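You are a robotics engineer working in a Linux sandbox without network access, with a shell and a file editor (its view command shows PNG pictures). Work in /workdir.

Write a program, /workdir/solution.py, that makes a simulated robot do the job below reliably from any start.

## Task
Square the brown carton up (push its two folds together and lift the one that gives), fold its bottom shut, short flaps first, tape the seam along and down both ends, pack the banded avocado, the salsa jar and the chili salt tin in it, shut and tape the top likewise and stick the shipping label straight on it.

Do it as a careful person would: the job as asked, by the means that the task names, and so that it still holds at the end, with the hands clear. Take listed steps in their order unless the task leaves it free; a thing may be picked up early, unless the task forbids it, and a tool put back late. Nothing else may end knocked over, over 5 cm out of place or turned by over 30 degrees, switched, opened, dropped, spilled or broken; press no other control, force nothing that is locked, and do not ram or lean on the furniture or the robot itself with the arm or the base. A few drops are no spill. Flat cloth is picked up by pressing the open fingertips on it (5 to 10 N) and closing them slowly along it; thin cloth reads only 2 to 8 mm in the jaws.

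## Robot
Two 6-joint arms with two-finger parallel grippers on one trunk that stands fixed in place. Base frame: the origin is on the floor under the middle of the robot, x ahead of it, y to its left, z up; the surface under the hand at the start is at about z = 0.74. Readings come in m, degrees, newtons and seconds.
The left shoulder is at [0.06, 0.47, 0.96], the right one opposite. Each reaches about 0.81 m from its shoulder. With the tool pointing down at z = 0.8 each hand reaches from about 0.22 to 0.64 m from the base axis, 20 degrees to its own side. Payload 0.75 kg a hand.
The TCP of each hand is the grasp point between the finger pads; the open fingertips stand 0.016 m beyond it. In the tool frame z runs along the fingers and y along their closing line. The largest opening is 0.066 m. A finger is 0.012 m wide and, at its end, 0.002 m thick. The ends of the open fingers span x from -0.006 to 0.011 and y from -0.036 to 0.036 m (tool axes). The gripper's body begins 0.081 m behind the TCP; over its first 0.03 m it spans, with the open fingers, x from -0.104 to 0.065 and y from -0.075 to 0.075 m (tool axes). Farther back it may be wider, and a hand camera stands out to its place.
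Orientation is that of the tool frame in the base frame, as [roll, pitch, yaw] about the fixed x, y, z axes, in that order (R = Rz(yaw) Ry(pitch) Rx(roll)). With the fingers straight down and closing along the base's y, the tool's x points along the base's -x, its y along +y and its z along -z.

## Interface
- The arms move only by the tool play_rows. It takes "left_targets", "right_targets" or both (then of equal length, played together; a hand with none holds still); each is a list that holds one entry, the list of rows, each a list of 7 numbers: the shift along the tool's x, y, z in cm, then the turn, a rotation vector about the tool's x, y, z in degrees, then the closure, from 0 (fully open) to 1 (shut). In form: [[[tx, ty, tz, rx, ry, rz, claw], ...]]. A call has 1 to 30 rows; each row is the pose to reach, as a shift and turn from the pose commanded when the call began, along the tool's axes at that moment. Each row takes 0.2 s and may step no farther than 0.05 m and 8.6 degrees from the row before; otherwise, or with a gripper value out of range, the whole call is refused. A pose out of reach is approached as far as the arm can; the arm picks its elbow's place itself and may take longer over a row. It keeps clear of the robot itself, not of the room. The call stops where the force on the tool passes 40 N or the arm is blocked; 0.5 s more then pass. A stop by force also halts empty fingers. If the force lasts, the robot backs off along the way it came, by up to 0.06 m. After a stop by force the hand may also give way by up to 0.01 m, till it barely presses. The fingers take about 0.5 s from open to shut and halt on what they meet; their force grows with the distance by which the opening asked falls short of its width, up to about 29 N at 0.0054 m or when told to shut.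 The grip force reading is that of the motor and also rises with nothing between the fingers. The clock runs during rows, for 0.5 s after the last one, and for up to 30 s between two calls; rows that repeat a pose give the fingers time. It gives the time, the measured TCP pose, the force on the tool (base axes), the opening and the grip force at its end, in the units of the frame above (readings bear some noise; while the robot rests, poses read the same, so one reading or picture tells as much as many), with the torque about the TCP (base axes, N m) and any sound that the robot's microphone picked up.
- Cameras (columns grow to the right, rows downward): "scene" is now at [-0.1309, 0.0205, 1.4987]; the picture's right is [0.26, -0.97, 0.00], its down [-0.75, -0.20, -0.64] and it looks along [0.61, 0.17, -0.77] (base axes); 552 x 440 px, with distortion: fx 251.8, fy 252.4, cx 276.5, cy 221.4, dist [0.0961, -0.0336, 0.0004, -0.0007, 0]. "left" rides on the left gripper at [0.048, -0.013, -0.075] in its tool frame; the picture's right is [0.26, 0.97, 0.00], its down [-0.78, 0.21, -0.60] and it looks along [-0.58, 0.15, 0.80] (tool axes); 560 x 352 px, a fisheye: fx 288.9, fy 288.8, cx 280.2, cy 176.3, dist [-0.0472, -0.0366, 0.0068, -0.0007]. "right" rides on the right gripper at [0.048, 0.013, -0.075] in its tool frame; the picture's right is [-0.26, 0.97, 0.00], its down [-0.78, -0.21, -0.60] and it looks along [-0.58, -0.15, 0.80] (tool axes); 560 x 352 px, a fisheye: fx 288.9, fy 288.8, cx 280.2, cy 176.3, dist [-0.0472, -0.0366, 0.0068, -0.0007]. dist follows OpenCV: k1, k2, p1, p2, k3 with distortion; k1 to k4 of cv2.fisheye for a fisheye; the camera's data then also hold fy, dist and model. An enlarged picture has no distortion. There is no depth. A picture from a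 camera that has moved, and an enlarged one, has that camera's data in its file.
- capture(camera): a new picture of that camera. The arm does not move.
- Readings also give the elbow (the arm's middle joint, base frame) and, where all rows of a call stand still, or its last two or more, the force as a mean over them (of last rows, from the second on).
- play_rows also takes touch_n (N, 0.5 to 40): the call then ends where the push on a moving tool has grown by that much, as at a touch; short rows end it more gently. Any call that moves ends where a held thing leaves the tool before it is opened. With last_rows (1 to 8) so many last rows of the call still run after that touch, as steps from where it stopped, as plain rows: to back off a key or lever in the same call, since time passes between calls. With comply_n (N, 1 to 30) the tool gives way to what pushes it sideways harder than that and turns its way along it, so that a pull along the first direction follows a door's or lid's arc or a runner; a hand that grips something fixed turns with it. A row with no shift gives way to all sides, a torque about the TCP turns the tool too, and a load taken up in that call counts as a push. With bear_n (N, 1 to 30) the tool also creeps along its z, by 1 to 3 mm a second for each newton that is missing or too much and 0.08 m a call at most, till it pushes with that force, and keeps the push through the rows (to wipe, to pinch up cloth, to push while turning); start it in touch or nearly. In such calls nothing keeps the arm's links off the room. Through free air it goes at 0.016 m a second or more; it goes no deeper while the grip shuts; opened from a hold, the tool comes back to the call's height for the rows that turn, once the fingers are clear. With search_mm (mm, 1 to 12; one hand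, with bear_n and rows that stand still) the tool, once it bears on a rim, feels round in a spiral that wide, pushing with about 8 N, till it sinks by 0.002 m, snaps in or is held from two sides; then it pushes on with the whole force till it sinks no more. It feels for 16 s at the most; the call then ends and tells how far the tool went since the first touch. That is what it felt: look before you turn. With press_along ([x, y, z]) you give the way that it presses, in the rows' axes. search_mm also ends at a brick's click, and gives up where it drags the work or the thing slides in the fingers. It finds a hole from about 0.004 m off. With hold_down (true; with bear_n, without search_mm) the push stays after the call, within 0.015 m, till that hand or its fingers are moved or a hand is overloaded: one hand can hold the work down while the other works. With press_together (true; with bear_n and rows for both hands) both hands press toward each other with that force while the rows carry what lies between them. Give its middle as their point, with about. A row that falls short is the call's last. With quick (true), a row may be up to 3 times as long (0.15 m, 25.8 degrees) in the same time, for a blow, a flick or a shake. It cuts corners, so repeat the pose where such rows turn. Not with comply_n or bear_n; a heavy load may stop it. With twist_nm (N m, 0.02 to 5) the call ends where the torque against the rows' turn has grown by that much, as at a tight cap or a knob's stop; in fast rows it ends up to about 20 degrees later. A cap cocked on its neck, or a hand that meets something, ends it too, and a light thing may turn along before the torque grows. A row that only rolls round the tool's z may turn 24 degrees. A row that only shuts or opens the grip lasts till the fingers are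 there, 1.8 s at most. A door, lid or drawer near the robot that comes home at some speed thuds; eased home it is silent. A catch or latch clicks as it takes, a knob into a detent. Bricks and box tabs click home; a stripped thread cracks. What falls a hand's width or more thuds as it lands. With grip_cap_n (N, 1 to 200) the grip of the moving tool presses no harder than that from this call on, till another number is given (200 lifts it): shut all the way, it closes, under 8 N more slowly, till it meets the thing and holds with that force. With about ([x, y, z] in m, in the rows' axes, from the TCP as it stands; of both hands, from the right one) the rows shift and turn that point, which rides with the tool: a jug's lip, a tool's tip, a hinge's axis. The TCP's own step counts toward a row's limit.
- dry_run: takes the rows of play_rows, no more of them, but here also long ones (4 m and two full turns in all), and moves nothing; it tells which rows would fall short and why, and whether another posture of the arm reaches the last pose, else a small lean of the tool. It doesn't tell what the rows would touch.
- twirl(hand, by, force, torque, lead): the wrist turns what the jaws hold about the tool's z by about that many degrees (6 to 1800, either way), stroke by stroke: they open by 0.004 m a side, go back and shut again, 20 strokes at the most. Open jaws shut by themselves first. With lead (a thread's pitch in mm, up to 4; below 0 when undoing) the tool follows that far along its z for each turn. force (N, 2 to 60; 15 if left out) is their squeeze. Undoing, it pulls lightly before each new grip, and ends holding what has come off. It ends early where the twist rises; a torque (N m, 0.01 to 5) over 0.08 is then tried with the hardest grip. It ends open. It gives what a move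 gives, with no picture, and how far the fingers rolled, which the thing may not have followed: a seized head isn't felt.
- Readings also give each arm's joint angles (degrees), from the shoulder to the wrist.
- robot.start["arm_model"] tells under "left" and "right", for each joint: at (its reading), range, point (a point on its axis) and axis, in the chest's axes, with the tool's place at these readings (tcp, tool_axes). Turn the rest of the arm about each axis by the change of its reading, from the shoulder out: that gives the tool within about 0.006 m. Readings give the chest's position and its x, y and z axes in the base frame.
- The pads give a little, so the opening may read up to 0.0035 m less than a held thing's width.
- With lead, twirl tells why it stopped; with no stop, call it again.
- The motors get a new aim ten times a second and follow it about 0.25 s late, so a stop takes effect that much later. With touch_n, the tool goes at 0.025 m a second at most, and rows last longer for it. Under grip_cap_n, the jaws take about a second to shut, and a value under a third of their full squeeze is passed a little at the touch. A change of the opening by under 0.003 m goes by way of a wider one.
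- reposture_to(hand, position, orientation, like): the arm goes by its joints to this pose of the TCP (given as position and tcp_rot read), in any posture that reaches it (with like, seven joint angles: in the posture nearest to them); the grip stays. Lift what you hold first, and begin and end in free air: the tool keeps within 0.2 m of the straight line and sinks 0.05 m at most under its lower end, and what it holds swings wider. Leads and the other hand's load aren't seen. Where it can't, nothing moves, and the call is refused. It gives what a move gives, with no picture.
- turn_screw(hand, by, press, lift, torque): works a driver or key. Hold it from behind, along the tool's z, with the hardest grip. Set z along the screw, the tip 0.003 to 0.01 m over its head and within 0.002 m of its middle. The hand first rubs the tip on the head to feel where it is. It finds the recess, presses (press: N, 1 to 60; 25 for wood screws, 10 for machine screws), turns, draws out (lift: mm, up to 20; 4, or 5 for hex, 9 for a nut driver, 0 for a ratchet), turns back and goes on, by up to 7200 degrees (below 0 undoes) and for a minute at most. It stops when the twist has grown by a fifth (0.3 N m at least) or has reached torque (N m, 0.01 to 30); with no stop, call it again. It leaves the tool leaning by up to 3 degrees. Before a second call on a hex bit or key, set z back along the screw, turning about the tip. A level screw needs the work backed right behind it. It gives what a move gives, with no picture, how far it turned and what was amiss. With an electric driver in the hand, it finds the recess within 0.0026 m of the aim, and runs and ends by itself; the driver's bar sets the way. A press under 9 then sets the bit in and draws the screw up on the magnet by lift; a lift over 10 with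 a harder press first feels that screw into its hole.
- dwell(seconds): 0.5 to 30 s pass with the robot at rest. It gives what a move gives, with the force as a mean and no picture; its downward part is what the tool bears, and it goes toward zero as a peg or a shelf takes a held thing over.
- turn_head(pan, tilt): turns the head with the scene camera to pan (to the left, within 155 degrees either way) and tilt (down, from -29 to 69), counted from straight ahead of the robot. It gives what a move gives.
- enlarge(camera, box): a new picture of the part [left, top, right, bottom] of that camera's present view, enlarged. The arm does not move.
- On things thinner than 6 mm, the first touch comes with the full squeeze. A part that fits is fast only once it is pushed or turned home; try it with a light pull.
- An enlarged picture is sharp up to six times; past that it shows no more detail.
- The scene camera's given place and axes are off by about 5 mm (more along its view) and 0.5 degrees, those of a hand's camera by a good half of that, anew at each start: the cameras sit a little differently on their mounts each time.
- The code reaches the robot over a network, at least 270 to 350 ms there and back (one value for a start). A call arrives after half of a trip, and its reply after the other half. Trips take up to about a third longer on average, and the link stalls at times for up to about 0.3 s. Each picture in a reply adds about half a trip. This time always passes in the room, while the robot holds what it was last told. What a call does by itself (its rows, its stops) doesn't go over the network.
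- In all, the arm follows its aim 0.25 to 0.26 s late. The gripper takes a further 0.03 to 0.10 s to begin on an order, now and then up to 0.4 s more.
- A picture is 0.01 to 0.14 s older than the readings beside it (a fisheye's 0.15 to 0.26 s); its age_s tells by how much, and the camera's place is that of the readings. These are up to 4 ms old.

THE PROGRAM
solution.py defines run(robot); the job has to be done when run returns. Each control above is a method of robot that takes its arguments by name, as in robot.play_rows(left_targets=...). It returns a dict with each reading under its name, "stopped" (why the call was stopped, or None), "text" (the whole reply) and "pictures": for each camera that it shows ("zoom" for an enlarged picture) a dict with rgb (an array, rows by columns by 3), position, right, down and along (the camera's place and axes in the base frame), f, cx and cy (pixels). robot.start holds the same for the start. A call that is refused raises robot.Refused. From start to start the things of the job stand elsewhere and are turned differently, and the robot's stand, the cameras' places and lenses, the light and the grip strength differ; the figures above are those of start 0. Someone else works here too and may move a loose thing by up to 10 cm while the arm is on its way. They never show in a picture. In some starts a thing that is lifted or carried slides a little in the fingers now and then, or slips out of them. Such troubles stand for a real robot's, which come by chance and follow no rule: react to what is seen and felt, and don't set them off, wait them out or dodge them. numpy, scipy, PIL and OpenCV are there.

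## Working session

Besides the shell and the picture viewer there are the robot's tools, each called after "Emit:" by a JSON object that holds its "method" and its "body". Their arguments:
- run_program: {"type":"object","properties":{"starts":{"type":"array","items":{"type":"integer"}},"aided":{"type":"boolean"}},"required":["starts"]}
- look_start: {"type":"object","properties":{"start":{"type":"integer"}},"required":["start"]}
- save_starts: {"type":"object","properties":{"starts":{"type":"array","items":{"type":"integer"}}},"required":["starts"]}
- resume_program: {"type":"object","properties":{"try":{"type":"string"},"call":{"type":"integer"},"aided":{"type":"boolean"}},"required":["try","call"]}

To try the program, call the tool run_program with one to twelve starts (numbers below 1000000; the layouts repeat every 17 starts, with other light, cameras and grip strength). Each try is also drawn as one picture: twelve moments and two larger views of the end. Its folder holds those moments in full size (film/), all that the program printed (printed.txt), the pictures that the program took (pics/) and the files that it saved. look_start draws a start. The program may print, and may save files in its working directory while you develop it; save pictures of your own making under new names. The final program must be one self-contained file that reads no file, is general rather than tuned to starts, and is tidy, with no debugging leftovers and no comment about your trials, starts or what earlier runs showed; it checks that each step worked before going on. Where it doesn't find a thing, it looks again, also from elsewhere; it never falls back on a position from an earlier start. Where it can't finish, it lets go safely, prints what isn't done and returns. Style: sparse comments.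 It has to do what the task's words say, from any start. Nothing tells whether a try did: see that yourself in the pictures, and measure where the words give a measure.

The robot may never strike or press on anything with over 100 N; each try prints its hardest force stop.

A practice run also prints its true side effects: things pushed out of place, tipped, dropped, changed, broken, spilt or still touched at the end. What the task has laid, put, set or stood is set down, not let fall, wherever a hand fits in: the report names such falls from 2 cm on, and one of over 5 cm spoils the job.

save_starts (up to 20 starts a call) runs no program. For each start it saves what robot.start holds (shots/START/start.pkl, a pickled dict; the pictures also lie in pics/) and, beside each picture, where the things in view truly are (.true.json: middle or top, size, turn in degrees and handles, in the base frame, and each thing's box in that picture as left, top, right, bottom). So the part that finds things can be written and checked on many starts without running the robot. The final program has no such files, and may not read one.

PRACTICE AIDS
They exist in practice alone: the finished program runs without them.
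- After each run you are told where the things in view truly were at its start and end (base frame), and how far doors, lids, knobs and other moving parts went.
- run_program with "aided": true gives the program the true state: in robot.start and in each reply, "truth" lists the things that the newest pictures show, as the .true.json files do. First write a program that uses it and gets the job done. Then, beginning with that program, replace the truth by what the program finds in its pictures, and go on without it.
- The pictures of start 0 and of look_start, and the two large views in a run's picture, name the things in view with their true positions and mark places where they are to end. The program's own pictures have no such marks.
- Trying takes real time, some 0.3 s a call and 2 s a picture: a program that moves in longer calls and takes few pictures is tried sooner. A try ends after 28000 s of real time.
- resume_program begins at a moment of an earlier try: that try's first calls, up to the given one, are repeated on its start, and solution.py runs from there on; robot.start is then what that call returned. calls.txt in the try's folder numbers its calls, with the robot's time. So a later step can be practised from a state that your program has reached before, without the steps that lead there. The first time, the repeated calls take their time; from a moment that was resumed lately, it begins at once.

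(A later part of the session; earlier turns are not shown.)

```bash
cd /workdir && cat src/65_tape.py
```

```text
# ---------------------------------------------------------------- the tape gun

GRIP, ROLLER, ROLLER_RADIUS = vec(-0.056, -0.0175, 0.001), vec(0.1415, -0.0505, 0), 0.012
GUN_BODY = np.vstack([lattice((-153, -33), (-28, -6), (-18, 18)), drum(55, (-29, 0, 29), 33.5, 7.5),
                      lattice((130, 153), (-62, -25), (-29, 29))])
GUN_HEIGHT, HANDLE = TABLE + 0.029, 0.0215
CANT = 1.5  # degrees by which the gun leans, so that pressing it down wedges its handle against the gripper


class Gun:
    """The gun in the right hand; its x runs from the handle to the roller, its z along the roll's axis."""

    def __init__(self, rig):
        self.rig = rig
        self.seat(tool(0, 52, 180).T, tool(0, 52, 180).T @ (Z * 0.004 - GRIP))

    def seat(self, axes, origin):
        """Takes the gun's axes and origin in the tool frame."""
        self.axes, self.origin, self.roller, self.grip = axes, origin, origin + axes @ ROLLER, -axes.T @ origin

    def carry(self):
        arm = self.rig.arms['right']
        arm.load, arm.lever = (0.3, self.origin + self.axes @ X * 0.02), self.roller
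        arm.held = self.origin + GUN_BODY @ self.axes.T

    def fit(self, view):
        """Finds the gun's seat in the fingers from its red hub and the dark end of its roller."""
        p, R = self.rig.pose('right')
        tone, size, grip = tones(view.rgb), view.metres_per_pixel(p), self.grip
        marks = ((tone[..., 1], 0.25, 37, (33.5, 7.5), 25), (-tone[..., 0], 0.4, 12, (141.5, -50.5), 27))

        def score(tried, scale):
            turns, total = Rotation.from_rotvec(tried[:, :3], degrees=True).as_matrix(), 0
            for image, step, radius, centre, height in marks:
                image, rings = cv2.GaussianBlur(image, (0, 0), 0.5 * scale / size), []
                for r in (max(1, radius - 1500 * scale), radius + 1500 * scale):
                    local = (drum(r, (height,), *centre) - grip) @ turns.transpose(0, 2, 1) + tried[:, None, 3:]
                    rings.append(sample(image, view.project(p + local @ (R @ self.axes).T)))
                total = total + np.tanh((rings[0] - rings[1]) / step).mean(1) / 2
            return total

        x, value = anneal(score, np.zeros(6), vec(0.7, 5, 0.5, 0.008, 0.001, 0.006),
                          (0.006, 0.005, 0.004, 0.003, 0.002, 0.0015, 0.0015))
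        axes = self.axes @ turn(x[:3])
        self.seat(axes, self.axes @ x[3:] - axes @ grip)
        return value

    def pose(self, roller, travel, lean, push=None):
        """The hand's pose with the roller at a place and the handle leaning back from the upright."""
        R = turn(-travel * CANT) @ np.c_[-Z, -travel, np.cross(Z, travel)] @ rz(-lean) @ self.axes.T
        return roller - R @ self.roller, R, 0, push


def gun_way(grip, yaw, axes):
    """Down to the grip of the lying gun; the hand turns a little off its line where the wrist would be at a limit."""
    ways = [[(grip + Z * 0.11, rz(yaw + off) @ axes.T), (grip + Z * 0.025, R), (grip, R)]
            for off in (0, 4, -4, 8, -8, 12, -12) for R in [rz(yaw + off) @ tool(0, 37, 180)]]
    return easiest('right', ways, 8)


def fetch_gun(scene):
    rig = scene.rig
    for _ in range(5):
        lying, gun = scene.find('tape gun'), Gun(rig)
        over, near, grasp = gun_way(lying.place + rz(lying.yaw) @ GRIP + Z * scene.gun_higher, lying.yaw, gun.axes)
        rig.enter('right', [(*over, JAWS), near, grasp])
        if not scene.moved('tape gun', 0.012):
            rig.move(right=(near[0] + Z * 0.02, near[1]), step=0.015)
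            rig.settle('right')
            rig.move(right=grasp, step=0.01)
            rig.pinch('right')
            if rig.holds('right', HANDLE, 0.005):
                gun.carry()
                rig.arms['right'].put_back = lambda: put_gun_down(scene, gun, lying.place, lying.yaw)
                rig.move(right=over, step=0.012)
                return gun
            rig.release('right')
            rig.move(right=over)
        rig.park('right')
    raise Failed('the tape gun could not be picked up')


def put_gun_down(scene, gun, centre, yaw):
    rig, lying = scene.rig, scene.things['tape gun']
    over, near, grasp = gun_way(centre + rz(yaw) @ np.maximum(gun.grip, vec(-1, -1, -0.002)), yaw, gun.axes)
    rig.enter('right', [over, near, grasp])
    rig.move(right=near, step=0.01)
    rig.arms['right'].unload()
    rig.move(right=(*grasp, None, -Z), step=0.004)
    rig.release('right')
    lying.place, lying.yaw = centre, yaw
    rig.move(right=[(near[0] + Z * 0.02,), over])
    rig.park('right')


def move_gun(scene, centre, yaw):
    for _ in range(4):
        try:
            return put_gun_down(scene, fetch_gun(scene), centre, yaw)
        except Slipped as slip:
            scene.lost('tape gun', slip)
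    raise Failed('the tape gun keeps slipping out')


def gun_aside(scene):
    """Place and yaw for the gun well out of the way, or None if it is no nearer than that."""
    place = vec(0.44, max(scene.rig.side + 0.115, -0.64), GUN_HEIGHT)
    return (place, 5) if scene.things['tape gun'].place[1] > place[1] + 0.025 else None


def tape_pose(gun, carton, along, up, lean, onward=0, down=0, across=0):
    """The roller's axis by along and up from the middle of the shut top, pushed toward the near end and down."""
    return gun.pose(carton.at(along, across, CARD + up), -carton.u, lean, -carton.u * onward - Z * down)


def tape_way(gun, carton, lower=0):
    """The stages of the stroke; lower sets the roller on the near end farther below the edge."""
    r, F, leg = ROLLER_RADIUS, 8, np.interp(carton.depth, (WALL, WALL + FLAP), (0.05, 0.058))
    wall = END + r
    stages = {'approach': [(wall + 0.025, -0.05, 15, 0, 0, -0.11), (wall + 0.025, -0.05, 15)],
              'set on': [(wall + 0.008, -0.048, 15), (wall, -0.036, 15, 10.5)],
              'far end': [(wall, 0.004, 15, 10.5), (wall, r + 0.012, 15, 3), (END - 0.018, r + 0.014, 14)],
              'far half': [(END - 0.02, r, 12, 0, F), (-0.01, r, 0, 1, F)],
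              'near half': [(0.03 - END, r, -35, 0, F)],
              'edge': [(0.012 - END, r, -55, 0, F), (-END - 0.006, r, -60, 0, F), (-wall - 0.003, 0.008, -66, 0, 2),
                       (-wall - 0.006 - lower / 2, -0.007 - lower, -66, 0, 1)],
              'near end': [(-wall, -0.011 - lower, -66, -F, 1), (-wall, -leg, -66, -F, 1)],
              'cut': [(-wall, -leg - 0.004, -38, -F, 1)],
              'leave': [(-wall - 0.035, -leg - 0.004, -38), (-wall - 0.035, 0.04, -30)]}
    return {name: [tape_pose(gun, carton, *step) for step in steps] for name, steps in stages.items()}


def steady_pose(carton, over=0, force=0):
    return at_tip(carton.at(0.005, 0.04, CARD + over), tool(carton.yaw - 62, 60, -90), 0, -Z * force)


def sight_gun(scene, gun):
    """Shows the upright gun to the head camera, since it settles in the fingers; tells whether it sits well."""
    rig, carton = scene.rig, scene.carton
    show = gun.pose(carton.at(0.104, -0.16) * vec(1, 1, 0) + Z * 0.89, rz(carton.yaw + 140)[:, 0], 0)
    rig.enter('right', sum(tape_way(gun, carton).values(), [show]))
    for _ in range(2):
        p, R = rig.pose('right')
        seen = gun.fit(scene.eye.look(p + R @ (gun.origin + gun.axes @ X * 0.03), 0.13)) > 0.6
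        gun.carry()
        if seen and gun.grip[2] < -0.012:
            scene.gun_higher = min(0.008, scene.gun_higher + 0.005)
            return False
        if seen:
            return rig.holds('right', HANDLE, 0.005)
    return False


def roll_tape(rig, gun, carton, stage, step=0.008):
    """Runs a stage of the stroke and tells whether the hand kept up; at the near end the roller may climb back on top."""
    free = rig.move(right=tape_way(gun, carton)[stage], step=step, swing=4)
    for lower in (0.005, 0.01) if stage == 'near end' else ():
        if free and rig.lag('right')[2] < -0.005:
            again = tape_way(gun, carton, lower)
            free = all(rig.move(right=way, step=step, swing=4) for way in (again['edge'][2:], again[stage]))
    return free and norm(rig.lag('right')) < 0.035


def run_tape(rig, gun, carton):
    """Up the far end, along the seam and down the near end; tells whether tape was heard to run all the way."""
    silent = {'far end', 'far half', 'near end'}
    for stage in tape_way(gun, carton) if hold_flaps_shut(rig, carton) else ():
        if stage == 'near half':
            p = rig.goal('left')[0]
            rig.move(left=[(p + Z * 0.03,), (p + Z * 0.04 + carton.n * 0.2,)])
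        if stage == 'edge':
            p, R, *_ = steady_pose(carton, 0.025)
            rig.move(left=[(p - R[:, 2] * vec(0.12, 0.12, 0) + Z * 0.02, R, 0), (p, R)])
            rig.move(left=steady_pose(carton, 0, 20), step=0.006)
        rig.sounds = []
        if not roll_tape(rig, gun, carton, stage, 0.02 if stage in ('approach', 'leave') else 0.008):
            rig.move(right=(rig.pose('right')[0] + Z * 0.04,), step=0.01)
            break
        if 'rip' in rig.sounds:
            silent.discard(stage)
    rig.shift('left', Z * 0.05)
    rig.park('left')
    return not silent


def tape_shows(scene):
    """Whether the tape shows all along the seam and down the near end."""
    carton = scene.carton
    view = scene.eye.look(carton.at(-0.02, 0, -0.02), 0.14)
    points = [carton.at(along, 0, CARD) for along in np.linspace(-0.096, 0.096, 13)] \
        + [carton.at(-END, 0, -down) for down in (0.009, 0.016, 0.023)]
    across = np.linspace(-0.015, 0.015, 7)[:, None] * carton.n
    seen = sample(tones(view.rgb), view.project(np.array(points)[:, None] + across)) - scene.wood
    return (np.median(seen[..., 1], 1) > 0.01).all()


def tape_seam(scene, rest):
    """rest is the place and yaw at which the gun is laid down afterwards."""
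    for _ in range(5):
        fold_flaps(scene)
        ran = astray = False
        try:
            gun = fetch_gun(scene)
            ran = sight_gun(scene, gun) and run_tape(scene.rig, gun, scene.carton)
            put_gun_down(scene, gun, *rest)
        except Slipped as slip:
            scene.lost('tape gun', slip)
            astray = True
        scene.measure(dict.fromkeys(FLAPS, 90))
        if ran and tape_shows(scene):
            try:
                return astray and move_gun(scene, *rest)
            except Failed as trouble:
                return print(f'The tape gun stays where it fell, since {trouble}.')
    raise Failed('the tape did not take')


def tape_bottom(scene):
    gun = scene.things['tape gun']
    tape_seam(scene, gun.place[1] > -0.5 and gun_aside(scene) or (gun.place, gun.yaw))


def tape_top(scene):
    tape_seam(scene, scene.gun_home)
```

```bash
cd /workdir && sed -n 360,445p src/10_core.py && cat src/50_scene.py src/70_flip.py
```

```text
        least = np.minimum(0, self.room(hand, [forward(hand, end)[:2] for end in (now, q)]) - 0.002)
        leaves, arrivals = ([[]] + [[end + by] for by in (vec(40, 0, 0, 0, 0, 0), vec(0, -25, 0, 0, 0, 0))] for end in (now, q))
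        asides = [[]] * int(now[4] * q[4] > 0) \
            + [[np.r_[ASIDE + X * waist, wrist] for wrist in (now[3:], q[3:])] for waist in (0, 20, 40)]
        for stops in sorted((leave + aside + arrive + [q] for aside in asides for leave in leaves for arrive in arrivals),
                            key=len):
            room = min(self.room(hand, [pose for a, b in zip([now] + stops, stops) for pose in joint_way(hand, a, b)]) - least)
            if room > best[0] + 0.003:
                best = room, stops
            if room > 0:
                break
        return best[1]

    def swing(self, hand, q):
        arm, stops = self.arms[hand], self.route(hand, q)
        arm.trim = np.zeros(6)
        for stop in stops:
            if arm.q[4] * stop[4] < 0:
                straight = arm.q + (stop - arm.q) * arm.q[4] / (arm.q[4] - stop[4])
                before, after = (np.r_[straight[:4], 15 * np.sign(a[4]), straight[5]] for a in (arm.q, stop))
                self.follow(hand, before)
                self.reposture(hand, *forward(hand, after)[:2], after)
            self.follow(hand, stop)

    def follow(self, hand, q):
        arm = self.arms[hand]
        self.play({hand: [(*pose, arm.jaws, np.zeros(3)) for pose in joint_way(hand, arm.q, q)]})
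        if np.abs(self.joints(hand) + arm.offset - q).max() > 6 or norm(self.lag(hand)) > 0.014:
            self.reposture(hand, *forward(hand, q)[:2], q)

    def rise(self, hand):
        p, R = self.raised(hand, *self.goal(hand))
        if norm(p - self.goal(hand)[0]) > 0.001 or self.arms[hand].push.any():
            self.move(**{hand: (p, R)})

    def enter(self, hand, way):
        """Goes over everything to the first pose of way, in the posture that suits the rest of it."""
        q, margin = posture(hand, [self.raised(hand, *way[0][:2])] + way, self.arms[hand].q)
        if margin < 0:
            raise Failed(f'the {hand} hand cannot work at {np.round(way[0][0], 2)}')
        self.rise(hand)
        self.swing(hand, q)
        self.move(**{hand: way[0]})

    def park(self, *hands):
        for hand in hands:
            if np.abs(self.arms[hand].q - PARKED).max() > 1:
                self.rise(hand)
                self.swing(hand, PARKED)

    def commands(self, rows):
        """What the arms are told for rows, split up where a step would be too long."""
        told = {h: [] for h in rows}
        for row in zip(*rows.values()):
            before = {h: self.arms[h].command for h in rows}
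            for h, (p, R, jaws, push) in zip(rows, row):
                arm = self.arms[h]
                arm.goal, arm.jaws, arm.push = (p, R), jaws, push
                arm.command = forward(h, arm.told(inverse(h, *within_reach(h, p, R, 0.603), arm.q), push))[:2]
            n = 1 + int(max(max(norm(self.arms[h].command[0] - p) / 0.048, norm(rotvec(R.T @ self.arms[h].command[1])) / 8.3)
                            for h, (p, R) in before.items()))
            for h, arm in ((h, self.arms[h]) for h in rows):
                told[h] += [(*between(before[h], arm.command, k / n), arm.jaws) for k in range(1, n + 1)]
        return told

    def play(self, rows, **options):
        """Plays rows of (TCP, axes, jaw gap, push) per hand; tells whether all of them ran."""
        for h in rows:
            for p, R, *_ in rows[h]:
                if stretch(h, p, R) > 0.62:
                    raise Failed(f'the {h} hand cannot reach {np.round(p, 2)}')
        start = {h: self.arms[h].command for h in rows}
        ran = self.send(start, self.commands(rows), options)
        self.check_loads()
        return ran

    def send(self, start, told, options):
        for first in range(0, len(next(iter(told.values()))), 30):
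            args = {}
            for h in told:
                p0, R0 = told[h][first - 1][:2] if first else start[h]
                args[h + '_targets'] = [[[*(R0.T @ (p - p0) * 100).tolist(), *rotvec(R0.T @ R).tolist(),
                                          float(np.clip(1 - jaws / JAWS, 0, 1))]
                                         for p, R, jaws in told[h][first:first + 30]]]
            reply = self.call('play_rows', **args, **options)
            if reply['stopped'] or 'now the measured' in reply['text']:


# ---------------------------------------------------------------- what is where

WORK_X, WORK_YAW = 0.395, -32
PLATFORM = Block(vec(-0.11, 0, 0.415), np.eye(3), (0.6, 2, 0.83))
LEAFLET = Block(vec(0.78, -0.2, 0.83), turn(Y * 25), (0.2, 0.7, 0.34))


class Scene:
    def __init__(self, rig, eye):
        self.rig, self.eye, self.things, self.carton = rig, eye, known_things(), None
        self.wood = wood_tone(eye.look(vec(WORK_X, -0.17, TABLE), 0.5))
        self.work, self.gun_home, self.gun_higher = None, None, 0

    def floor(self, place):
        return TRAY_FLOOR if self.things['tray'].blocks()[0].distance(vec(*place[:2], TRAY_FLOOR)) < 0 else TABLE

    def look_for(self, name, near, reach):
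        """Whether the thing shows within reach of near; only then is its known place changed."""
        thing = copy.copy(self.things[name])
        thing.search(self.eye.look(vec(*near[:2], thing.height), 0.85 * reach + thing.radius), self.wood, near, reach)
        if thing.score < 0.25:
            return False
        if name in GOODS:
            thing.height = self.floor(thing.place) + GRASPS[name].rest
        thing.refine(self.eye.look(thing.place, thing.radius + 0.04), self.wood)
        if thing.score < (0.3 if name == 'tray' else 0.45):
            return False
        self.things[name] = thing
        return True

    def find(self, name, near=None, reach=0.12):
        """Looks again with the arms out of the way and over a wider field if the thing does not show."""
        near = self.things[name].place if near is None else near
        if not self.look_for(name, near, reach):
            self.rig.park(*(h for h in HANDS if not self.rig.arms[h].load[0]))
            if not (self.look_for(name, near, reach) or self.look_for(name, near, reach + 0.15)):
                raise Failed(f'the {name} was not found')
        return self.things[name]

    def table_end(self):
        """How far to the right the wood goes on; a wall may stand beyond."""
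        points = lattice((300, 420), (-620, -880), (1000 * TABLE,) * 2).reshape(-1, 9, 3)
        view = self.eye.look(points.mean((0, 1)), 0.2)
        redness = np.sort(sample(tones(view.rgb)[..., 1], view.project(points), cv2.BORDER_CONSTANT), 1)[:, -3]
        return points[np.argmax(np.r_[redness[:-1] < self.wood[1] - 0.06, True]), 0, 1]

    def survey(self):
        self.rig.side = self.table_end() + 0.01
        self.find('tray', vec(0.42, 0.15), 0.25)
        for name in GOODS:
            self.find(name, self.things['tray'].place, 0.15)
        self.find('label', vec(0.55, 0.1), 0.25)
        gun = self.find('tape gun', vec(0.45, -0.45), 0.22)
        self.gun_home = gun.place, gun.yaw
        self.find('flat carton', vec(0.43, -0.17), 0.22)

    def moved(self, name, by=0.005):
        before = self.things[name]
        self.look_for(name, before.place, 0.12)
        now = self.things[name]
        return norm(now.place - before.place) > by or abs(wrap(now.yaw - before.yaw, now.period)) > 7

    def lost(self, name, slip):
        """Takes the hands away after a slip; the thing is then expected under the place where it fell."""
        self.rig.release(slip.hand)
        self.rig.shift(slip.hand, Z * 0.03, step=0.012, grip_cap_n=200)
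        self.rig.park(*HANDS)
        self.things[name].place = vec(*slip.place[:2], self.things[name].height)

    def expect(self, carton):
        self.carton, self.rig.tallest = carton, carton.block()
        return carton

    def fitted(self, carton, reach, skew, *guesses):
        """The carton as it fits a new picture best, with its flaps as expected or as in one of the guesses."""
        view, fits = self.eye.look(carton.block().centre, 0.14 + 2 * reach), []
        for guess in ({}, *guesses):
            fits.append(copy.copy(carton))
            fits[-1].flaps = {**carton.flaps, **guess}
            fits[-1].fit(view, reach, skew)
        return max(fits, key=lambda fit: fit.score + 0.015 * (fit is fits[0]))

    def sees_carton(self, *guesses, reach=0.015, skew=2):
        """Looks over a wider field if the carton is not where it was expected."""
        best = self.fitted(self.carton, reach, skew, *guesses)
        poor = 0.385 if best.lowest(*FLAPS) > 85 else 0.42
        for reach in (0.035, 0.06, 0.08):
            if best.score < poor + 0.05:
                rough = self.fitted(self.carton, reach, 4, *guesses)
                rough.flaps = self.carton.flaps
                best = max(best, self.fitted(rough, 0.015, 3, *guesses), key=lambda fit: fit.score)
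        if best.score > poor:
            self.carton.__dict__.update(best.__dict__)
            self.expect(self.carton)
        return best.score > poor

    def measure(self, *guesses, **field):
        if not self.sees_carton(*guesses, **field):
            raise Failed('the carton was not found')
        return self.carton

    def obstacles(self, *but):
        things = [thing for name, thing in self.things.items() if name not in but and thing.place is not None]
        beyond = Block(vec(0.5, self.rig.side - 0.1, 1), np.eye(3), (2, 0.2, 2))
        blocks = [block for thing in things for block in thing.blocks()] + [PLATFORM, LEAFLET, beyond]
        return blocks + [self.carton.block()] if self.carton and 'carton' not in but else blocks


def clearance(points, blocks):
    return min(block.distance(points).min() for block in blocks)


def ease(hand, way):
    """How far (degrees or mm, whichever is less) the arm stays from its limits on way."""
    slack = 1000 * (0.6 - max(stretch(hand, *pose[:2]) for pose in way))
    return slack if slack < 0 else min(slack, posture(hand, way)[1])


def easiest(hand, ways, enough=6):
    """The first of ways that leaves the arm enough room, or else the one that leaves it most."""
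    return max(ways, key=lambda way: min(enough, ease(hand, way)))


def work_room(scene, place, *but):
    """Distance from the carton, standing at place, to the nearest other thing."""
    walls = lattice((-104, 104), (-74, 74), (20, 20)) @ rz(WORK_YAW).T + place + Z * TABLE
    return clearance(walls, scene.obstacles('carton', 'flat carton', *but))


def work_place(scene):
    """The place for the standing carton that suits both arms best and leaves room beside the tray and the feeder."""
    places = [vec(WORK_X - 0.4 * aside, -0.17 - aside, 0) for aside in np.arange(0, 0.051, 0.005)]
    return max(places, key=lambda place: min(0.019, work_room(scene, place, 'tape gun')))


# ---------------------------------------------------------------- turning the carton

def resting_height(angle, foot=HALF_DEPTH + FLAP):
    """Height of the walls' middle when the carton leans by angle from standing on an end that is foot below."""
    return TABLE + foot * cos(angle) + HALF_WIDTH * sin(angle)


def carried(grasp, frames):
    """The hand's poses while the thing that it holds goes through the frames (origin, axes)."""
    (p, R), (c0, M0) = grasp[:2], frames[0]
    return [(c + M @ M0.T @ (p - c0), M @ M0.T @ R) for c, M in frames]


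def carry_carton(scene, way, end, sink, **pace):
    """Carries the carton along way to rest as end; if it slips out it may have fallen back or on."""
    rig, start, (p0, R0) = scene.rig, scene.carton, scene.rig.goal('right')
    guesses = [end]
    if rig.move(right=way, **pace):
        rig.shift('right', -Z * sink, step=0.004)
    else:
        p, R = rig.goal('right')
        guesses = [carton.placed(p + R @ R0.T @ (start.middle - p0), heading(R @ R0.T @ start.u)) for carton in (start, end)]
    rig.release('right', 0.02 if end.lying else 0.03)
    scene.expect(guesses[-1])
    if end.lying:
        rig.shift('right', scene.carton.u * 0.05, step=0.01)
    rig.park('right')
    seen = [carton for carton in guesses if scene.expect(carton) and scene.sees_carton(reach=0.022, skew=5)]
    if not seen:
        raise Failed('the carton was not found after it was set down')
    scene.expect(max(seen, key=lambda carton: carton.score))


def lay_way(carton, place, swerve):
    """Round the far end to the right long flap, then with the carton to its side."""
    start = carton.middle
    p, R, *_ = at_tip(carton.at(END - 0.025, -WIDTH / 2 - 0.0015) * vec(1, 1, 0) + Z * (TABLE + 0.028),
                      tool(carton.yaw + 180, 57))
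    frames = [(start, rz(carton.yaw))]
    for angle, part in ((4, 0), (12, 0.3), (25, 0.6), (45, 0.85), (60, 1), (75, 1), (90, 1)):
        c = (start + (place - start) * part) * vec(1, 1, 0) + Z * (resting_height(angle) + 0.012)
        frames.append((c, rz(carton.yaw + (-90 - carton.yaw) * part) @ turn(-X * angle)))
    before = p + R @ TIP - R[:, 2] * 0.042
    return [at_tip(before - carton.n * 0.06 + Z * 0.04, rz(-25) @ R, 0.024), at_tip(before, rz(-swerve) @ R)] \
        + carried((p, R), frames)


def lay_on_side(scene, place):
    """Takes the upturned carton by the end of a long flap on which it stands, and lays it down, mouth to the robot."""
    rig = scene.rig
    for _ in range(5):
        carton = scene.carton
        way = easiest('right', [lay_way(carton, place, swerve) for swerve in (0, 5, 10, 15)], 8)
        rig.enter('left', [steady_pose(carton, 0.02)])
        rig.move(left=steady_pose(carton, 0, 12), step=0.006)
        rig.enter('right', way)
        rig.move(right=way[1], step=0.015)
        rig.settle('right')
        rig.move(right=(*way[2], None, -carton.u * 3), step=0.006)
        if rig.pinch('right') > 0.001 and norm(rig.lag('right')) < 0.012:
            rig.park('left')
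            end = Carton(vec(place[0] - HALF_DEPTH, place[1], TABLE + HALF_WIDTH), -90, WALL + 0.001, lying=True)
            carry_carton(scene, way[3:], end, 0.012, step=0.015, swing=4)
        else:
            rig.release('right', 0.024)
            rig.move(right=way[1::-1], step=0.015)
            rig.park(*HANDS)
            scene.measure()
        if scene.carton.lying:
            return
    raise Failed('the carton could not be laid on its side')


def stand_way(centre, yaw, place, foot, facing=WORK_YAW):
    """For the carton on its side: takes the upper flap that points to the robot and swings it upright."""
    u, v = rz(yaw)[:, 0], rz(yaw)[:, 1]
    hinge, way = centre - v * HALF_DEPTH + Z * (HALF_WIDTH - 0.002), []
    for angle in range(0, 91, 15):
        part, swing = min(1, angle / 30), rz((facing - yaw) * max(0, angle - 30) / 60)
        c = (centre + (place - centre) * part) * vec(1, 1, 0) + Z * (resting_height(90 - angle, foot) + 0.02 * part)
        R = tool(yaw + 90, 66 * (1 - angle / 90), -90)
        way.append(at_tip(c + swing @ (turn(-u * angle) @ (hinge - centre) - R[:, 2] * 0.025), swing @ R)[:2])
    return way


def stand_up(scene, place):
    """Stands the lying carton up at a place, with the end that faced the robot on top."""
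    rig = scene.rig
    for _ in range(4):
        carton = scene.carton
        facing = WORK_YAW - np.clip(0.3 * carton.skew, -4, 0)
        way = stand_way(carton.middle, carton.yaw, place, carton.depth - HALF_DEPTH, facing)
        p, R = way[0]
        rig.enter('right', [(p - carton.n * 0.065 - Z * 0.004, R, JAWS)] + way)
        rig.move(right=(p - Z * 0.004,))
        rig.move(right=(p, R, 0), rows=5)
        rig.move(right=(), rows=2)
        if rig.gap('right') > 0.001:
            end = Carton(place + Z * (TABLE + carton.depth), facing, carton.depth)
            end.skew = carton.skew - 5 * (carton.depth > WALL + 0.01)
            carry_carton(scene, way[1:], end, 0.017)
        else:
            rig.release('right')
            rig.shift('right', -carton.n * 0.065)
            rig.park('right')
            scene.measure(reach=0.025, skew=4)
        if not scene.carton.lying:
            return
    raise Failed('the carton could not be stood up')


def turn_bottom_up(scene):
    stand_up(scene, scene.work)


def turn_over(scene):
    """Leaves the carton on its taped bottom, far enough from the tray for the right hand to work in between."""
    lay_on_side(scene, vec(WORK_X, min(scene.work[1] - 0.01, -0.18), 0))
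    stand_up(scene, vec(WORK_X, min(scene.work[1], scene.things['tray'].place[1] - 0.36), 0))
```

```bash
cd /workdir && cat src/60_flaps.py src/75_goods.py src/80_label.py src/90_job.py
```

```text
# ---------------------------------------------------------------- the flaps

UNDERSIDE = vec(0.012, 0, -0.004)


def start_short_flap(rig, carton, name):
    """A finger's sloping back presses on the edge and draws the flap in, which also squares the walls."""
    R = tool(heading(-carton.hinge(name)[1]), 38, -90 if name == 'far' else 90)
    beyond = -carton.hinge(name)[1] * 0.019 - Z * 0.009

    def pose(angle, over=0, force=0):
        return at_tip(carton.on_flap(name, angle, FLAP)[0] + beyond + Z * over, R, 0, -Z * force)

    rig.enter('right', [pose(0, 0.02), pose(45)])
    rig.settle('right')
    rig.move(right=[pose(0, 0.003)] + [pose(a, 0, 6) for a in range(5, 46, 10)], step=0.008)
    rig.move(right=[pose(30, 0.004), pose(15, 0.015)], step=0.01)
    rig.rise('right')


def short_flap_pose(carton, hand, holding, angle, off=0, force=0):
    """The left hand's shut fingers on the near flap, or the right hand's far finger on the far one."""
    if hand == 'left':
        swerve = np.clip(carton.yaw + 35, 0, 12)
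        point, normal = carton.on_flap('near', angle, 0.04 if holding else 0.044, off + 0.002)
        return at_tip(point, tool(carton.yaw - swerve, 47), 0, -normal * force)
    point, normal = carton.on_flap('far', angle, 0.063 if holding else 0.048, off + 0.002)
    point = point - carton.u * JAWS / 2 - carton.n * (0.031 if holding else 0.012)
    return at_tip(point, tool(carton.yaw + 90, 3, 180), JAWS, -normal * force)


def press_short_flaps(rig, carton, holding):
    """Each hand folds one flap and takes the other's push; when holding, the right fingers end astride both edges."""
    first = dict(left=carton.flaps['near'], right=carton.flaps['far'])
    for h in HANDS:
        rig.enter(h, [short_flap_pose(carton, h, holding, a, off) for a, off in ((first[h], 0.012), (105, 0))])
    rig.settle(*HANDS)
    angles = np.linspace(min(first.values()), 104, 9)
    rig.move(**{h: [short_flap_pose(carton, h, holding, max(first[h], a * gain), 0, min(5, a / 18)) for a in angles]
                for h, gain in zip(HANDS, (1.04, 1))}, step=0.008)
    leaving = HANDS[:1] if holding else HANDS
    rig.call('dwell', seconds=0.5 if holding else 5)
    rig.move(**{h: [short_flap_pose(carton, h, holding, a, off) for a, off in ((85, 0.004), (60, 0.008), (45, 0.015))]
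                for h in leaving}, step=0.01)
    carton.flaps.update(dict.fromkeys(('near', 'far'), 98 if holding else 64))
    rig.park(*leaving)


def edge_pose(carton, hand, angle, over=0, force=0):
    """The finger's underside lies on a long flap's edge and pins the carton down while it drags the flap in."""
    point = carton.on_flap(hand, angle, FLAP)[0] + Z * over
    along, swerve = (-0.052, 25) if hand == 'left' else (0, 0)
    R = tool(heading(carton.hinge(hand)[1]) + swerve, np.interp(angle, (60, 90), (62, 57)))
    contact = UNDERSIDE + Z * np.interp(angle, (44, 90), (0, 0.026))
    return point + carton.u * along - R @ contact, R, 0, -Z * force


def fold_long_flap(rig, carton, hand, to, back=0):
    """back keeps the fingertips farther from the other flap's edge, on which they can wedge."""
    carton, first = copy.copy(carton), carton.flaps[hand]
    carton.centre = carton.centre - carton.hinge(hand)[1] * back
    rig.enter(hand, [edge_pose(carton, hand, first, 0.02)] + [edge_pose(carton, hand, a) for a in (0, 45, 90)])
    rig.settle(hand)
    rig.move(**{hand: [edge_pose(carton, hand, a, 0, 6) for a in np.linspace(first, to, 7)]}, step=0.007)


def leave_long_flap(rig, carton, hand):
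    rig.call('dwell', seconds=12)
    rig.move(**{hand: [edge_pose(carton, hand, a, 0.004) for a in (75, 60, 45)] + [edge_pose(carton, hand, 40, 0.02)]},
             step=0.008)
    rig.rise(hand)
    carton.flaps[hand] = 48


def fold_first_long_flap(scene):
    """The right hand keeps the short flaps down meanwhile, or the long one would jam on their edges."""
    rig, carton = scene.rig, scene.carton
    press_short_flaps(rig, carton, True)
    held = scene.fitted(carton, 0.008, 1, dict(near=60), dict(far=60)).lowest('near', 'far') > 80
    carton.flaps.update(dict.fromkeys(('near', 'far'), 86 if held else 60))
    if held:
        fold_long_flap(rig, carton, 'left', 58)
        rig.rise('right')
        rig.move(left=[edge_pose(carton, 'left', a, 0, 8) for a in (68, 79, 90)], step=0.007)
        leave_long_flap(rig, carton, 'left')


def slide_carton(rig, carton, place, yaw):
    """Takes the standing carton by its right long flap and draws it to a place."""
    point = carton.on_flap('right', carton.flaps['right'], 0.035, -CARD / 2)[0]
    goal = vec(*place[:2], carton.centre[2])
    grasp = at_tip(point, tool(carton.yaw, 10))
    way = carried(grasp, [(carton.centre, rz(carton.yaw)), (goal, rz(yaw))])
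    rig.enter('right', [(grasp[0] + Z * 0.05, grasp[1], 0.04)] + way)
    rig.settle('right')
    rig.move(right=way[0], step=0.012)
    if rig.pinch('right') > 0.001:
        rig.move(right=way[1], step=0.01, swing=2)
        rig.settle('right')
        carton.centre, carton.yaw = goal, yaw
    rig.release('right', 0.03)
    rig.park('right')


def hold_flaps_shut(rig, carton):
    R = tool(carton.yaw - 20, 45)
    rig.enter('left', [at_tip(carton.at(-0.06, 0, 0.065), R, JAWS), at_tip(carton.at(-0.06), R)])
    rig.settle('left')
    return rig.move(left=at_tip(carton.at(-0.06, 0, 0.007), R, JAWS, -Z * 15), step=0.006) and rig.lag('left')[2] > -0.012


def fold_flaps(scene):
    """Short flaps first; all four spring half way back until they are held and taped."""
    rig, carton = scene.rig, scene.carton
        before, astray = dict(carton.flaps), max(norm((carton.centre - scene.work)[:2]) / 0.02, abs(carton.yaw - WORK_YAW) / 8)
        if carton.lowest(*FLAPS) > 38:
            return
        if carton.flaps['left'] > 25:
            hand = 'right' if carton.flaps['left'] > 38 else 'left'
            fold_long_flap(rig, carton, hand, 90, 0.003 * (tried % 3) * (carton.flaps[hand] > 15))
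            leave_long_flap(rig, carton, hand)
        elif astray > 1 + tried / 6 and carton.skew > -5:
            slide_carton(rig, carton, scene.work, WORK_YAW)
        elif carton.lowest('near', 'far') < 45:
            press_short_flaps(rig, carton, False)
            carton.skew /= 2
        else:
            fold_first_long_flap(scene)
        rig.park(*HANDS)
        scene.measure(before)
    raise Failed('the flaps did not stay folded')


def fold_bottom(scene):
    for name in ('far', 'near'):
        start_short_flap(scene.rig, scene.carton, name)
        scene.rig.park('right')
        scene.carton.flaps[name], scene.carton.skew = 20, scene.carton.skew * 0.7
        scene.measure(skew=4)
    fold_flaps(scene)


def fold_top(scene):
    scene.measure()
    fold_flaps(scene)


# ---------------------------------------------------------------- the goods

# rest: height of the thing's place over its floor; down: from there to the fingertips; slot: along, across, azimuth, tilt.
Grasp = namedtuple('Grasp', 'rest down width force mass slot')
GRASPS = {'tin': Grasp(0.032, 0.009, 0.048, 15, 0.06, (-0.035, 0.037, 115, 25)),
          'avocado': Grasp(0.027, 0.002, 0.054, 9, 0.13, (-0.002, -0.021, -75, 25)),
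          'jar': Grasp(0.066, 0.01, 0.044, 18, 0.15, (0.034, 0.036, 65, 25))}


def standing_ways(scene, name, place, yaw, tilt):
    """Ways down to a good at place on which the hand stays clear of the rest, each with its clearance in mm."""
    tip, blocks = place - Z * GRASPS[name].down, scene.obstacles(name) + [TABLE_TOP]
    for azimuth in (yaw, yaw + 180) if name == 'avocado' else range(0, 360, 20):
        R = tool(azimuth, tilt)
        way = [at_tip(tip + Z * up, R)[:2] for up in (0.07, 0.035, 0)]
        room = 1000 * clearance(np.vstack([hand_points(*pose) for pose in way]), blocks)
        if room > 3:
            yield room, way


def across_way(hand, a, b, height):
    """From over the pose a to over b; the hand turns the way round that its wrist allows."""
    ahead = heading((a[0] + b[0]) / 2 - SHOULDER[hand])
    by = wrap(heading(b[1][:, 2]) - ahead) - wrap(heading(a[1][:, 2]) - ahead)
    return [within_reach(hand, vec(*(a[0] + t * (b[0] - a[0]))[:2], height), rz(t * by) @ a[1]) for t in (0, 0.5, 1)], abs(by)


def best_carry(scene, hand, name, tilt, targets, height):
    """The best ways down to the good, across at height and down to one of the targets, as (rating, pick, across, put)."""
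    good, best = scene.things[name], (0, None, None, None)
    targets = [(room, put) for room, put in targets if ease(hand, put) > 4]
    for room, pick in standing_ways(scene, name, good.place, good.yaw, tilt) if targets else ():
        for space, put in targets if ease(hand, pick) > 4 else ():
            across, turned = across_way(hand, pick[0], put[0], height)
            rating = min(room, space, ease(hand, pick[::-1] + across + put), 15) - turned / 100
            best = max(best, (rating, pick, across, put), key=lambda option: option[0])
    return best


def packing_way(carton, name):
    """The hand enters in the middle between the short flaps and goes sideways only once it is past their edges."""
    grasp = GRASPS[name]
    along, across, azimuth, tilt = grasp.slot
    middle = FLAP * (sin(carton.flaps['near']) - sin(carton.flaps['far'])) / 2
    entry = carton.at(middle + 0.1 * sin(tilt) * cos(azimuth), across)
    slot = carton.at(along, across) * vec(1, 1, 0) + Z * (TABLE + max(0.008 + grasp.rest - grasp.down, 0.036))
    R = tool(carton.yaw + azimuth, tilt)
    return [at_tip(tip, R)[:2] for tip in (entry + Z * 0.03, entry - Z * 0.016, slot)]


def plan_packing(scene, name):
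    height = scene.carton.centre[2] + FLAP + 0.035 + GRASPS[name].rest
    return best_carry(scene, 'right', name, GRASPS[name].slot[3], [(15, packing_way(scene.carton, name))], height)


def plan_relay(scene, name):
    """The left hand's way with the good to a free spot from which the right hand can pack it."""
    good, tray, blocks = scene.things[name], scene.things['tray'].blocks()[0], scene.obstacles(name, 'tray')
    front = (tray.centre - np.abs(tray.axes) @ tray.half)[0] + 0.035
    spots = lattice((1000 * front, 480), (-80, 160), (1000 * TRAY_FLOOR,) * 2)[::2]
    for spot in sorted(spots, key=lambda spot: norm(spot[:2] - vec(0.33, 0.03))):
        if rim_distance(tray, spot) < good.radius * 0.7 + 0.012 or clearance(spot, blocks) < good.radius + 0.012:
            continue
        place = vec(*spot[:2], scene.floor(spot) + GRASPS[name].rest)
        for yaw in (90, 70, 110, 50, 30) if name == 'avocado' else (0,):
            trial = copy.copy(scene)
            trial.things = {**scene.things, name: copy.copy(good)}
            trial.things[name].place, trial.things[name].yaw = place, yaw
            for tilt in (25, 40, 52) if plan_packing(trial, name)[0] > 7 else ():
                plan = best_carry(scene, 'left', name, tilt, standing_ways(scene, name, place + Z * 0.001, yaw, tilt),
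                                  TABLE + 0.1 + GRASPS[name].rest)
                if plan[0] > 5:
                    return plan, trial.things[name]
    raise Failed(f'there is no way to bring the {name} to the carton')


def rim_distance(tray, spot):
    return abs((np.abs((spot - tray.centre) @ tray.axes) - tray.half)[:2].max() + 0.005)


def pick_up(scene, hand, name, pick, across, put):
    """Tells whether the good has arrived over the place for it."""
    rig, grasp = scene.rig, GRASPS[name]
    rig.enter(hand, [(*across[0], JAWS)] + pick + across + put)
    if scene.moved(name):
        return False
    rig.move(**{hand: pick[1]})
    rig.settle(hand)
    rig.move(**{hand: pick[2]}, step=0.007)
    rig.move(**{hand: (None, None, 0)}, rows=3, grip_cap_n=grasp.force)
    rig.move(**{hand: ()}, rows=5)
    if rig.holds(hand, grasp.width):
        rig.arms[hand].load = (grasp.mass, TIP)
        rig.arms[hand].put_back = lambda: rig.rise(hand) or rig.move(**{hand: across[:1] + pick}, step=0.012)
        if rig.move(**{hand: pick[1]}, step=0.008) and rig.move(**{hand: across}, step=0.02, swing=5):
            return True
        rig.arms[hand].put_back()
    let_go(rig, hand, JAWS, pick[-2::-1])
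    return False


def lower(rig, hand, put):
    """Tells whether the hand got all the way down."""
    rig.move(**{hand: put[:1]}, step=0.012)
    rig.settle(hand)
    return rig.move(**{hand: put[1:]}, step=0.006) and rig.lag(hand)[2] > -0.008


def let_go(rig, hand, gap, way):
    rig.release(hand, gap)
    rig.move(**{hand: way}, step=0.012, grip_cap_n=200)
    rig.rise(hand)


def relay(scene, name):
    (_, pick, across, put), laid = plan_relay(scene, name)
    if pick_up(scene, 'left', name, pick, across, put):
        lower(scene.rig, 'left', put)
        let_go(scene.rig, 'left', JAWS, put[-2::-1])
        scene.things[name] = laid


def lower_into_carton(scene, name):
    rig = scene.rig
    over = rig.goal('right')
    for attempt in range(3):
        put = packing_way(scene.measure(), name)
        if lower(rig, 'right', put) or attempt == 2:
            break
        rig.move(right=put[-2::-1] + [over], step=0.012)
    let_go(rig, 'right', min(JAWS, GRASPS[name].width + 0.012), put[-2::-1])


def fell_in(scene, name):
    """Whether a good that has slipped out lies in the carton."""
    scene.look_for(name, scene.things[name].place, 0.2)
    carton = scene.measure()
    return carton.block().distance(vec(*scene.things[name].place[:2], carton.middle[2])) < 0


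def pack(scene, name):
    for _ in range(7):
        scene.find(name)
        rating, *ways = plan_packing(scene, name)
        try:
            if rating < 4:
                relay(scene, name)
            elif pick_up(scene, 'right', name, *ways):
                return lower_into_carton(scene, name)
        except Slipped as slip:
            scene.lost(name, slip)
            if fell_in(scene, name):
                return
        scene.rig.park(*HANDS)
    raise Failed(f'the {name} could not be packed')


def pack_goods(scene):
    for name in GOODS:
        pack(scene, name)
        scene.things[name].place = None
    scene.rig.park('right')


# ---------------------------------------------------------------- the label

LABEL_LENGTH, LABEL_WIDTH, LABEL_BITE, LABEL_ACROSS = 0.114, 0.076, 0.014, 0.022


def label_way(label, carton, roll, swerve, slip=np.zeros(3)):
    """To the end of the label in the feeder and to the camera; then its free end touches down and the fingers swing round it."""
    grasp, show, laying = (R @ turn(Y * swerve) for R in (tool(label.yaw, 65, roll), tool(-75, 80, roll + 35),
                                                          tool(carton.yaw, 63, roll)))
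    along, end = rz(label.yaw)[:, 0], carton.at(LABEL_LENGTH / 2, LABEL_ACROSS, CARD) - laying @ slip
    bite = label.place - along * (LABEL_LENGTH / 2 - LABEL_BITE)
    arc = ((39, 0.092, 0.03), (39, 0.092, 0.012), (36, 0.092, 0), (25, 0.093, 0), (13, 0.094, 0), (3, 0.094, 0))
    return [at_tip(bite - along * 0.04 + Z * 0.01, grasp, 0.024), at_tip(bite, grasp), at_tip(vec(WORK_X, -0.03, 0.95), show)] \
        + [at_tip(end + (Z * sin(a) - carton.u * cos(a)) * r + Z * over, laying) for a, r, over in arc]


def label_seat(view, p, R, swerve):
    """The hand's swerve from the label's length and the label's slip in the fingers, from the edges of the held end."""
    level, size = cv2.morphologyEx(tones(view.rgb)[..., 0], cv2.MORPH_CLOSE, np.ones((13, 13))), view.metres_per_pixel(p)
    edges = [(X * side * x - Z * LABEL_BITE, -Z) for side in (-1, 1) for x in np.linspace(0.016, 0.036, 8)] \
        + [(X * side * LABEL_WIDTH / 2 + Z * z, X * side) for side in (-1, 1) for z in np.linspace(-0.012, 0.014, 8)]
    points, normals = np.array(edges).transpose(1, 0, 2)

    def score(tried, scale):
        image = cv2.GaussianBlur(level, (0, 0), 0.5 * scale / size)
        turns = Rotation.from_rotvec(tried[:, :1] * Y, degrees=True).as_matrix()
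        inner, outer = (sample(image, view.project(p + ((points + normals * s) @ turns + tried[:, None, 1:] + TIP) @ R.T))
                        for s in (-scale, scale))
        return np.tanh((inner - outer) / 0.4).mean(1)

    x, value = anneal(score, vec(swerve, 0, 0, 0), vec(6, 0.004, 0.0004, 0.003), (0.003, 0.002, 0.0015, 0.001, 0.001))
    return value, x[0], x[1:]


def take_label(scene):
    """Pinches the end that stands out of the feeder and draws the label off; gives the way on which to lay it."""
    rig, carton = scene.rig, scene.carton
    for _ in range(4):
        label = scene.find('label')
        roll, swerve = max(((roll, swerve) for swerve in (0, 6, -6, 12, -12, 18, -18) for roll in (-90, 90)),
                           key=lambda hold: min(8, ease('left', label_way(label, carton, *hold))))
        way = label_way(label, carton, roll, swerve)
        rig.enter('left', way)
        rig.settle('left')
        rig.move(left=way[1], step=0.008)
        rig.settle('left')
        p, back = way[1][0] + Z * 0.005, -rz(label.yaw)[:, 0]
        rig.move(left=(p, None, 0.011), rows=4)
        rig.pinch('left')
        rig.move(left=[(p + back * b + Z * up,) for b, up in ((0.02, 0.002), (0.06, 0.012), (0.1, 0.03), (0.1, 0.08))]
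                 + way[2:3], step=0.01)
        value, *seat = label_seat(scene.eye.look(rig.tip('left'), 0.08), *rig.pose('left'), swerve)
        if value > 0.45:
            return label_way(label, carton, roll, *seat)[3:]
        if not scene.look_for('label', label.place, 0.12):
            return way[3:]
        rig.park('left')
    raise Failed('the label could not be taken from the feeder')


def stick_label(scene):
    rig, carton = scene.rig, scene.measure()
    way, R = take_label(scene), tool(carton.yaw + 110, 30)
    rig.move(left=way[:2], step=0.02)
    rig.settle('left')
    rig.move(left=way[2:], step=0.005)
    rig.enter('right', [at_tip(carton.at(along, LABEL_ACROSS, 0.02), R, 0) for along in (0, 0.05, -0.05)])
    rig.settle('right')
    rig.feel('right', -Z, 5, 0.04)
    p = rig.goal('right')[0]

    def dab(*places):
        for along in places:
            down = p + carton.u * along
            rig.move(right=[(rig.goal('right')[0] + Z * 0.01,), (down + Z * 0.01,), (down, None, None, -Z * 5)], rows=2)

    dab(0.017, 0.034, 0.05, 0)
    rig.move(left=(rig.goal('left')[0] + Z * 0.003, None, 0.008), rows=4)
    rig.shift('left', -carton.u * 0.036, step=0.004)
    rig.shift('left', Z * 0.05 - carton.u * 0.03)
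    rig.park('left')
    dab(-0.017, -0.034, -0.05)
    rig.shift('right', Z * 0.02, step=0.01)
    rig.park('right')
    carton = scene.measure()
    label = Thing('label', carton.centre[2] + CARD, [(cuboid((-57, 57), (-38, 38), (0,)), 'white', 1)], 180)
    label.search(scene.eye.look(carton.centre, 0.15), scene.wood, carton.centre, 0.05)
    if label.score < 0.4 or abs(wrap(label.yaw - carton.yaw, 180)) > 15:
        raise Failed('the label does not lie straight on the carton')


# ---------------------------------------------------------------- the job

STEPS = (('squaring the carton up', square_up), ('turning its bottom up', turn_bottom_up),
         ('folding the bottom', fold_bottom), ('taping the bottom', tape_bottom), ('turning the carton over', turn_over),
         ('packing the goods', pack_goods), ('folding the top', fold_top), ('taping the top', tape_top),
         ('sticking the label on', stick_label))


def set_up(robot):
    rig = Rig(robot)
    for hand in HANDS:
        rig.reposture(hand, *PARK[hand])
    eye = Eye(rig)
    calibrate(rig, eye)
    scene = Scene(rig, eye)
    scene.survey()
    return scene


def stand_down(rig):
    """Puts back what the hands still hold and takes them clear, as far as that can be done."""
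    for hand, arm in rig.arms.items():
        for action in (lambda: arm.put_back and arm.put_back(), lambda: rig.release(hand), lambda: rig.park(hand)):
            try:
                action()
            except (Failed, rig.robot.Refused) as trouble:
                print('While letting go:', trouble)


def run(robot):
    scene, done = None, 0
    try:
        scene = set_up(robot)
        for _, step in STEPS:
            step(scene)
            done += 1
    except (Failed, robot.Refused) as trouble:
        print(f'Stopped, since {trouble}. Not done:', ', '.join(name for name, _ in STEPS[done:]))
        if scene:
            stand_down(scene.rig)
```

```bash
cd /workdir && cat dev/aid.py; cat sumup.sh lg.sh; ls runs | tail -15
```

```text
def after(owner,name,f):
    get=(lambda:globals()[name]) if owner is None else (lambda:getattr(owner,name)); old=get()
    def new(*a,**k):
        r=old(*a,**k); f(r,*a,**k); return r
    new.__name__=name
    if owner is None: globals()[name]=new
    else: setattr(owner,name,new)
def lf(r,sc,name,near,reach):
    t=sc.things[name]; T=tr(TN[name]); e=''
    if r and T and not DRY:
        y=T['yaw']+90*(name=='label'); e='err'+mm(t.place[:2]-vec(*T['centre'][:2])-rz(y)[:2,0]*{'avocado':-.0055,'flat carton':.07}.get(name,0))+' y%+.0f'%wrap(t.yaw-y,t.period)
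    log('  look',name,*((mm(t.place),'y%.0f'%t.yaw,'%.2f'%t.score,e) if r else ('NO',)))
after(Scene,'look_for',lf)
after(Carton,'fit',lambda r,k,*a:klog(k))
after(Gun,'fit',lambda r,g,*a:gunlog(g.rig,g,'  gunfit %.2f b%.0f %s'%(r,np.degrees(np.arccos(-g.axes[2,2])),mm(-g.axes.T@g.origin))))
after(None,'plan_squaring',lambda r,*a:log('  plan %.0f'%r[0],r[1] is not None and mm(r[1]),r[2]))
after(None,'lift_fold',lambda r,rig,f,y,A,*a:brief(rig,'  lift%d'%A[-1]))
after(Rig,'feel',lambda r,rig,h,*a,**k:brief(rig,'  feel %s'%r,[h]))
after(Rig,'pinch',lambda r,rig,h:brief(rig,'  pinch %.1f'%(1000*r),[h]))
after(Rig,'release',lambda r,rig,h,*a:brief(rig,'  release',[h]))
for n in('overbend','start_short_flap','press_short_flaps','close_in','fold_long_flap','hold_flaps_shut','slide_carton','drag'): after(None,n,lambda r,rig,*a,n=n:brief(rig,'  '+n))
for n in('run_tape','tape_shows','pick_up','lower','sight_gun','open_flat'): after(None,n,lambda r,*a,n=n:log('  '+n,r))
after(None,'lower_into_carton',lambda r,sc,n,*a:glog('in',n,sc.carton))
def lseat(r,view,p,R,sw):
    t=tr('shipping label'); a=(R@turn(Y*r[1]).T)[:,2]
    log('  seat %.2f sw%.0f->%.1f'%(r[0],sw,r[1]),mm(r[2]),'yaw %.1f'%heading(a),t and (mm(t['centre']),t['yaw']+90,t['tilt']),'gap',SC[0].rig.gap('left'))
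after(None,'label_seat',lseat)
after(None,'fetch_gun',lambda r,*a:MEM.update(g=r))
after(Scene,'lost',lambda r,sc,n,s:glog('SLIP',n))
_move=Rig.move
def move(self,*a,**k):
    r=_move(self,*a,**k)
    if k.get('swing')==4 and SC[0] and self.arms['right'].load[0]==.3: gunlog(self,MEM['g'],'   t',SC[0].carton)
    return r
Rig.move=move
NAMES=[s.__name__ for _,s in STEPS]
def job(robot,res=None,upto=None):
    sc=None
    try:
        if res: sc=sresume(robot,*res); first=NAMES.index(res[1])+1 if res[1] in NAMES else 0
        else: sc=set_up(robot); first=0; log([a.offset.round(1) for a in sc.rig.arms.values()],sc.eye.correction,sc.rig.side); smark('cal',sc)
        SC[0]=sc
        for i,n in list(enumerate(NAMES))[first:]:
            MEM['step']=n; globals()[n](sc)
            if PICS: shot(sc.eye,'%d'%i,sc.carton.block().centre,.17)
            smark(n,sc)
            if n==upto: break
        else: log('ALL DONE'); return sc
    except Exception as e:
        log('FAILED',MEM.get('step'),repr(e),'' if isinstance(e,Failed) else traceback.format_exc())
        if sc: shot(sc.eye,'fail',vec(.42,-.17,.8),.3); brief(sc.rig); stand_down(sc.rig)
    if sc: away(sc.rig)
    return sc
#!/bin/bash
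# sumup.sh run : one-line status per start
for d in /workdir/runs/$1_start*; do echo "$(basename $d): $(grep -a '^MARK' $d/log.txt | tail -1 | cut -d' ' -f2-6) | $(grep -a 'FAILED\|ALL DONE' $d/log.txt | cut -c1-110) | stops $(grep -ac 'stopped in' $d/log.txt) open $(grep -a 'open_flat' $d/log.txt | cut -c13 | tr -d '\n') short $(grep -ac 'press_short' $d/log.txt) long $(grep -ac 'fold_long' $d/log.txt) slide $(grep -ac 'slide_carton' $d/log.txt) tape $(grep -a 'run_tape' $d/log.txt | cut -c12 | tr -d '\n') shows $(grep -a 'tape_shows' $d/log.txt | cut -c14 | tr -d '\n')"; done
#!/bin/bash
# lg.sh run_start from [to] [width]: log lines between marks
grep -av '^  look' /workdir/runs/$1/log.txt | sed -n "/MARK $2/,/MARK ${3:-zzz}/p" | cut -c1-${4:-150}
082_start65
082_start67
082_start73
083_start76
083_start78
083_start79
083_start81
083_start82
083_start84
083_start85
083_start86
083_start87
083_start88
083_start89
083_start90
```

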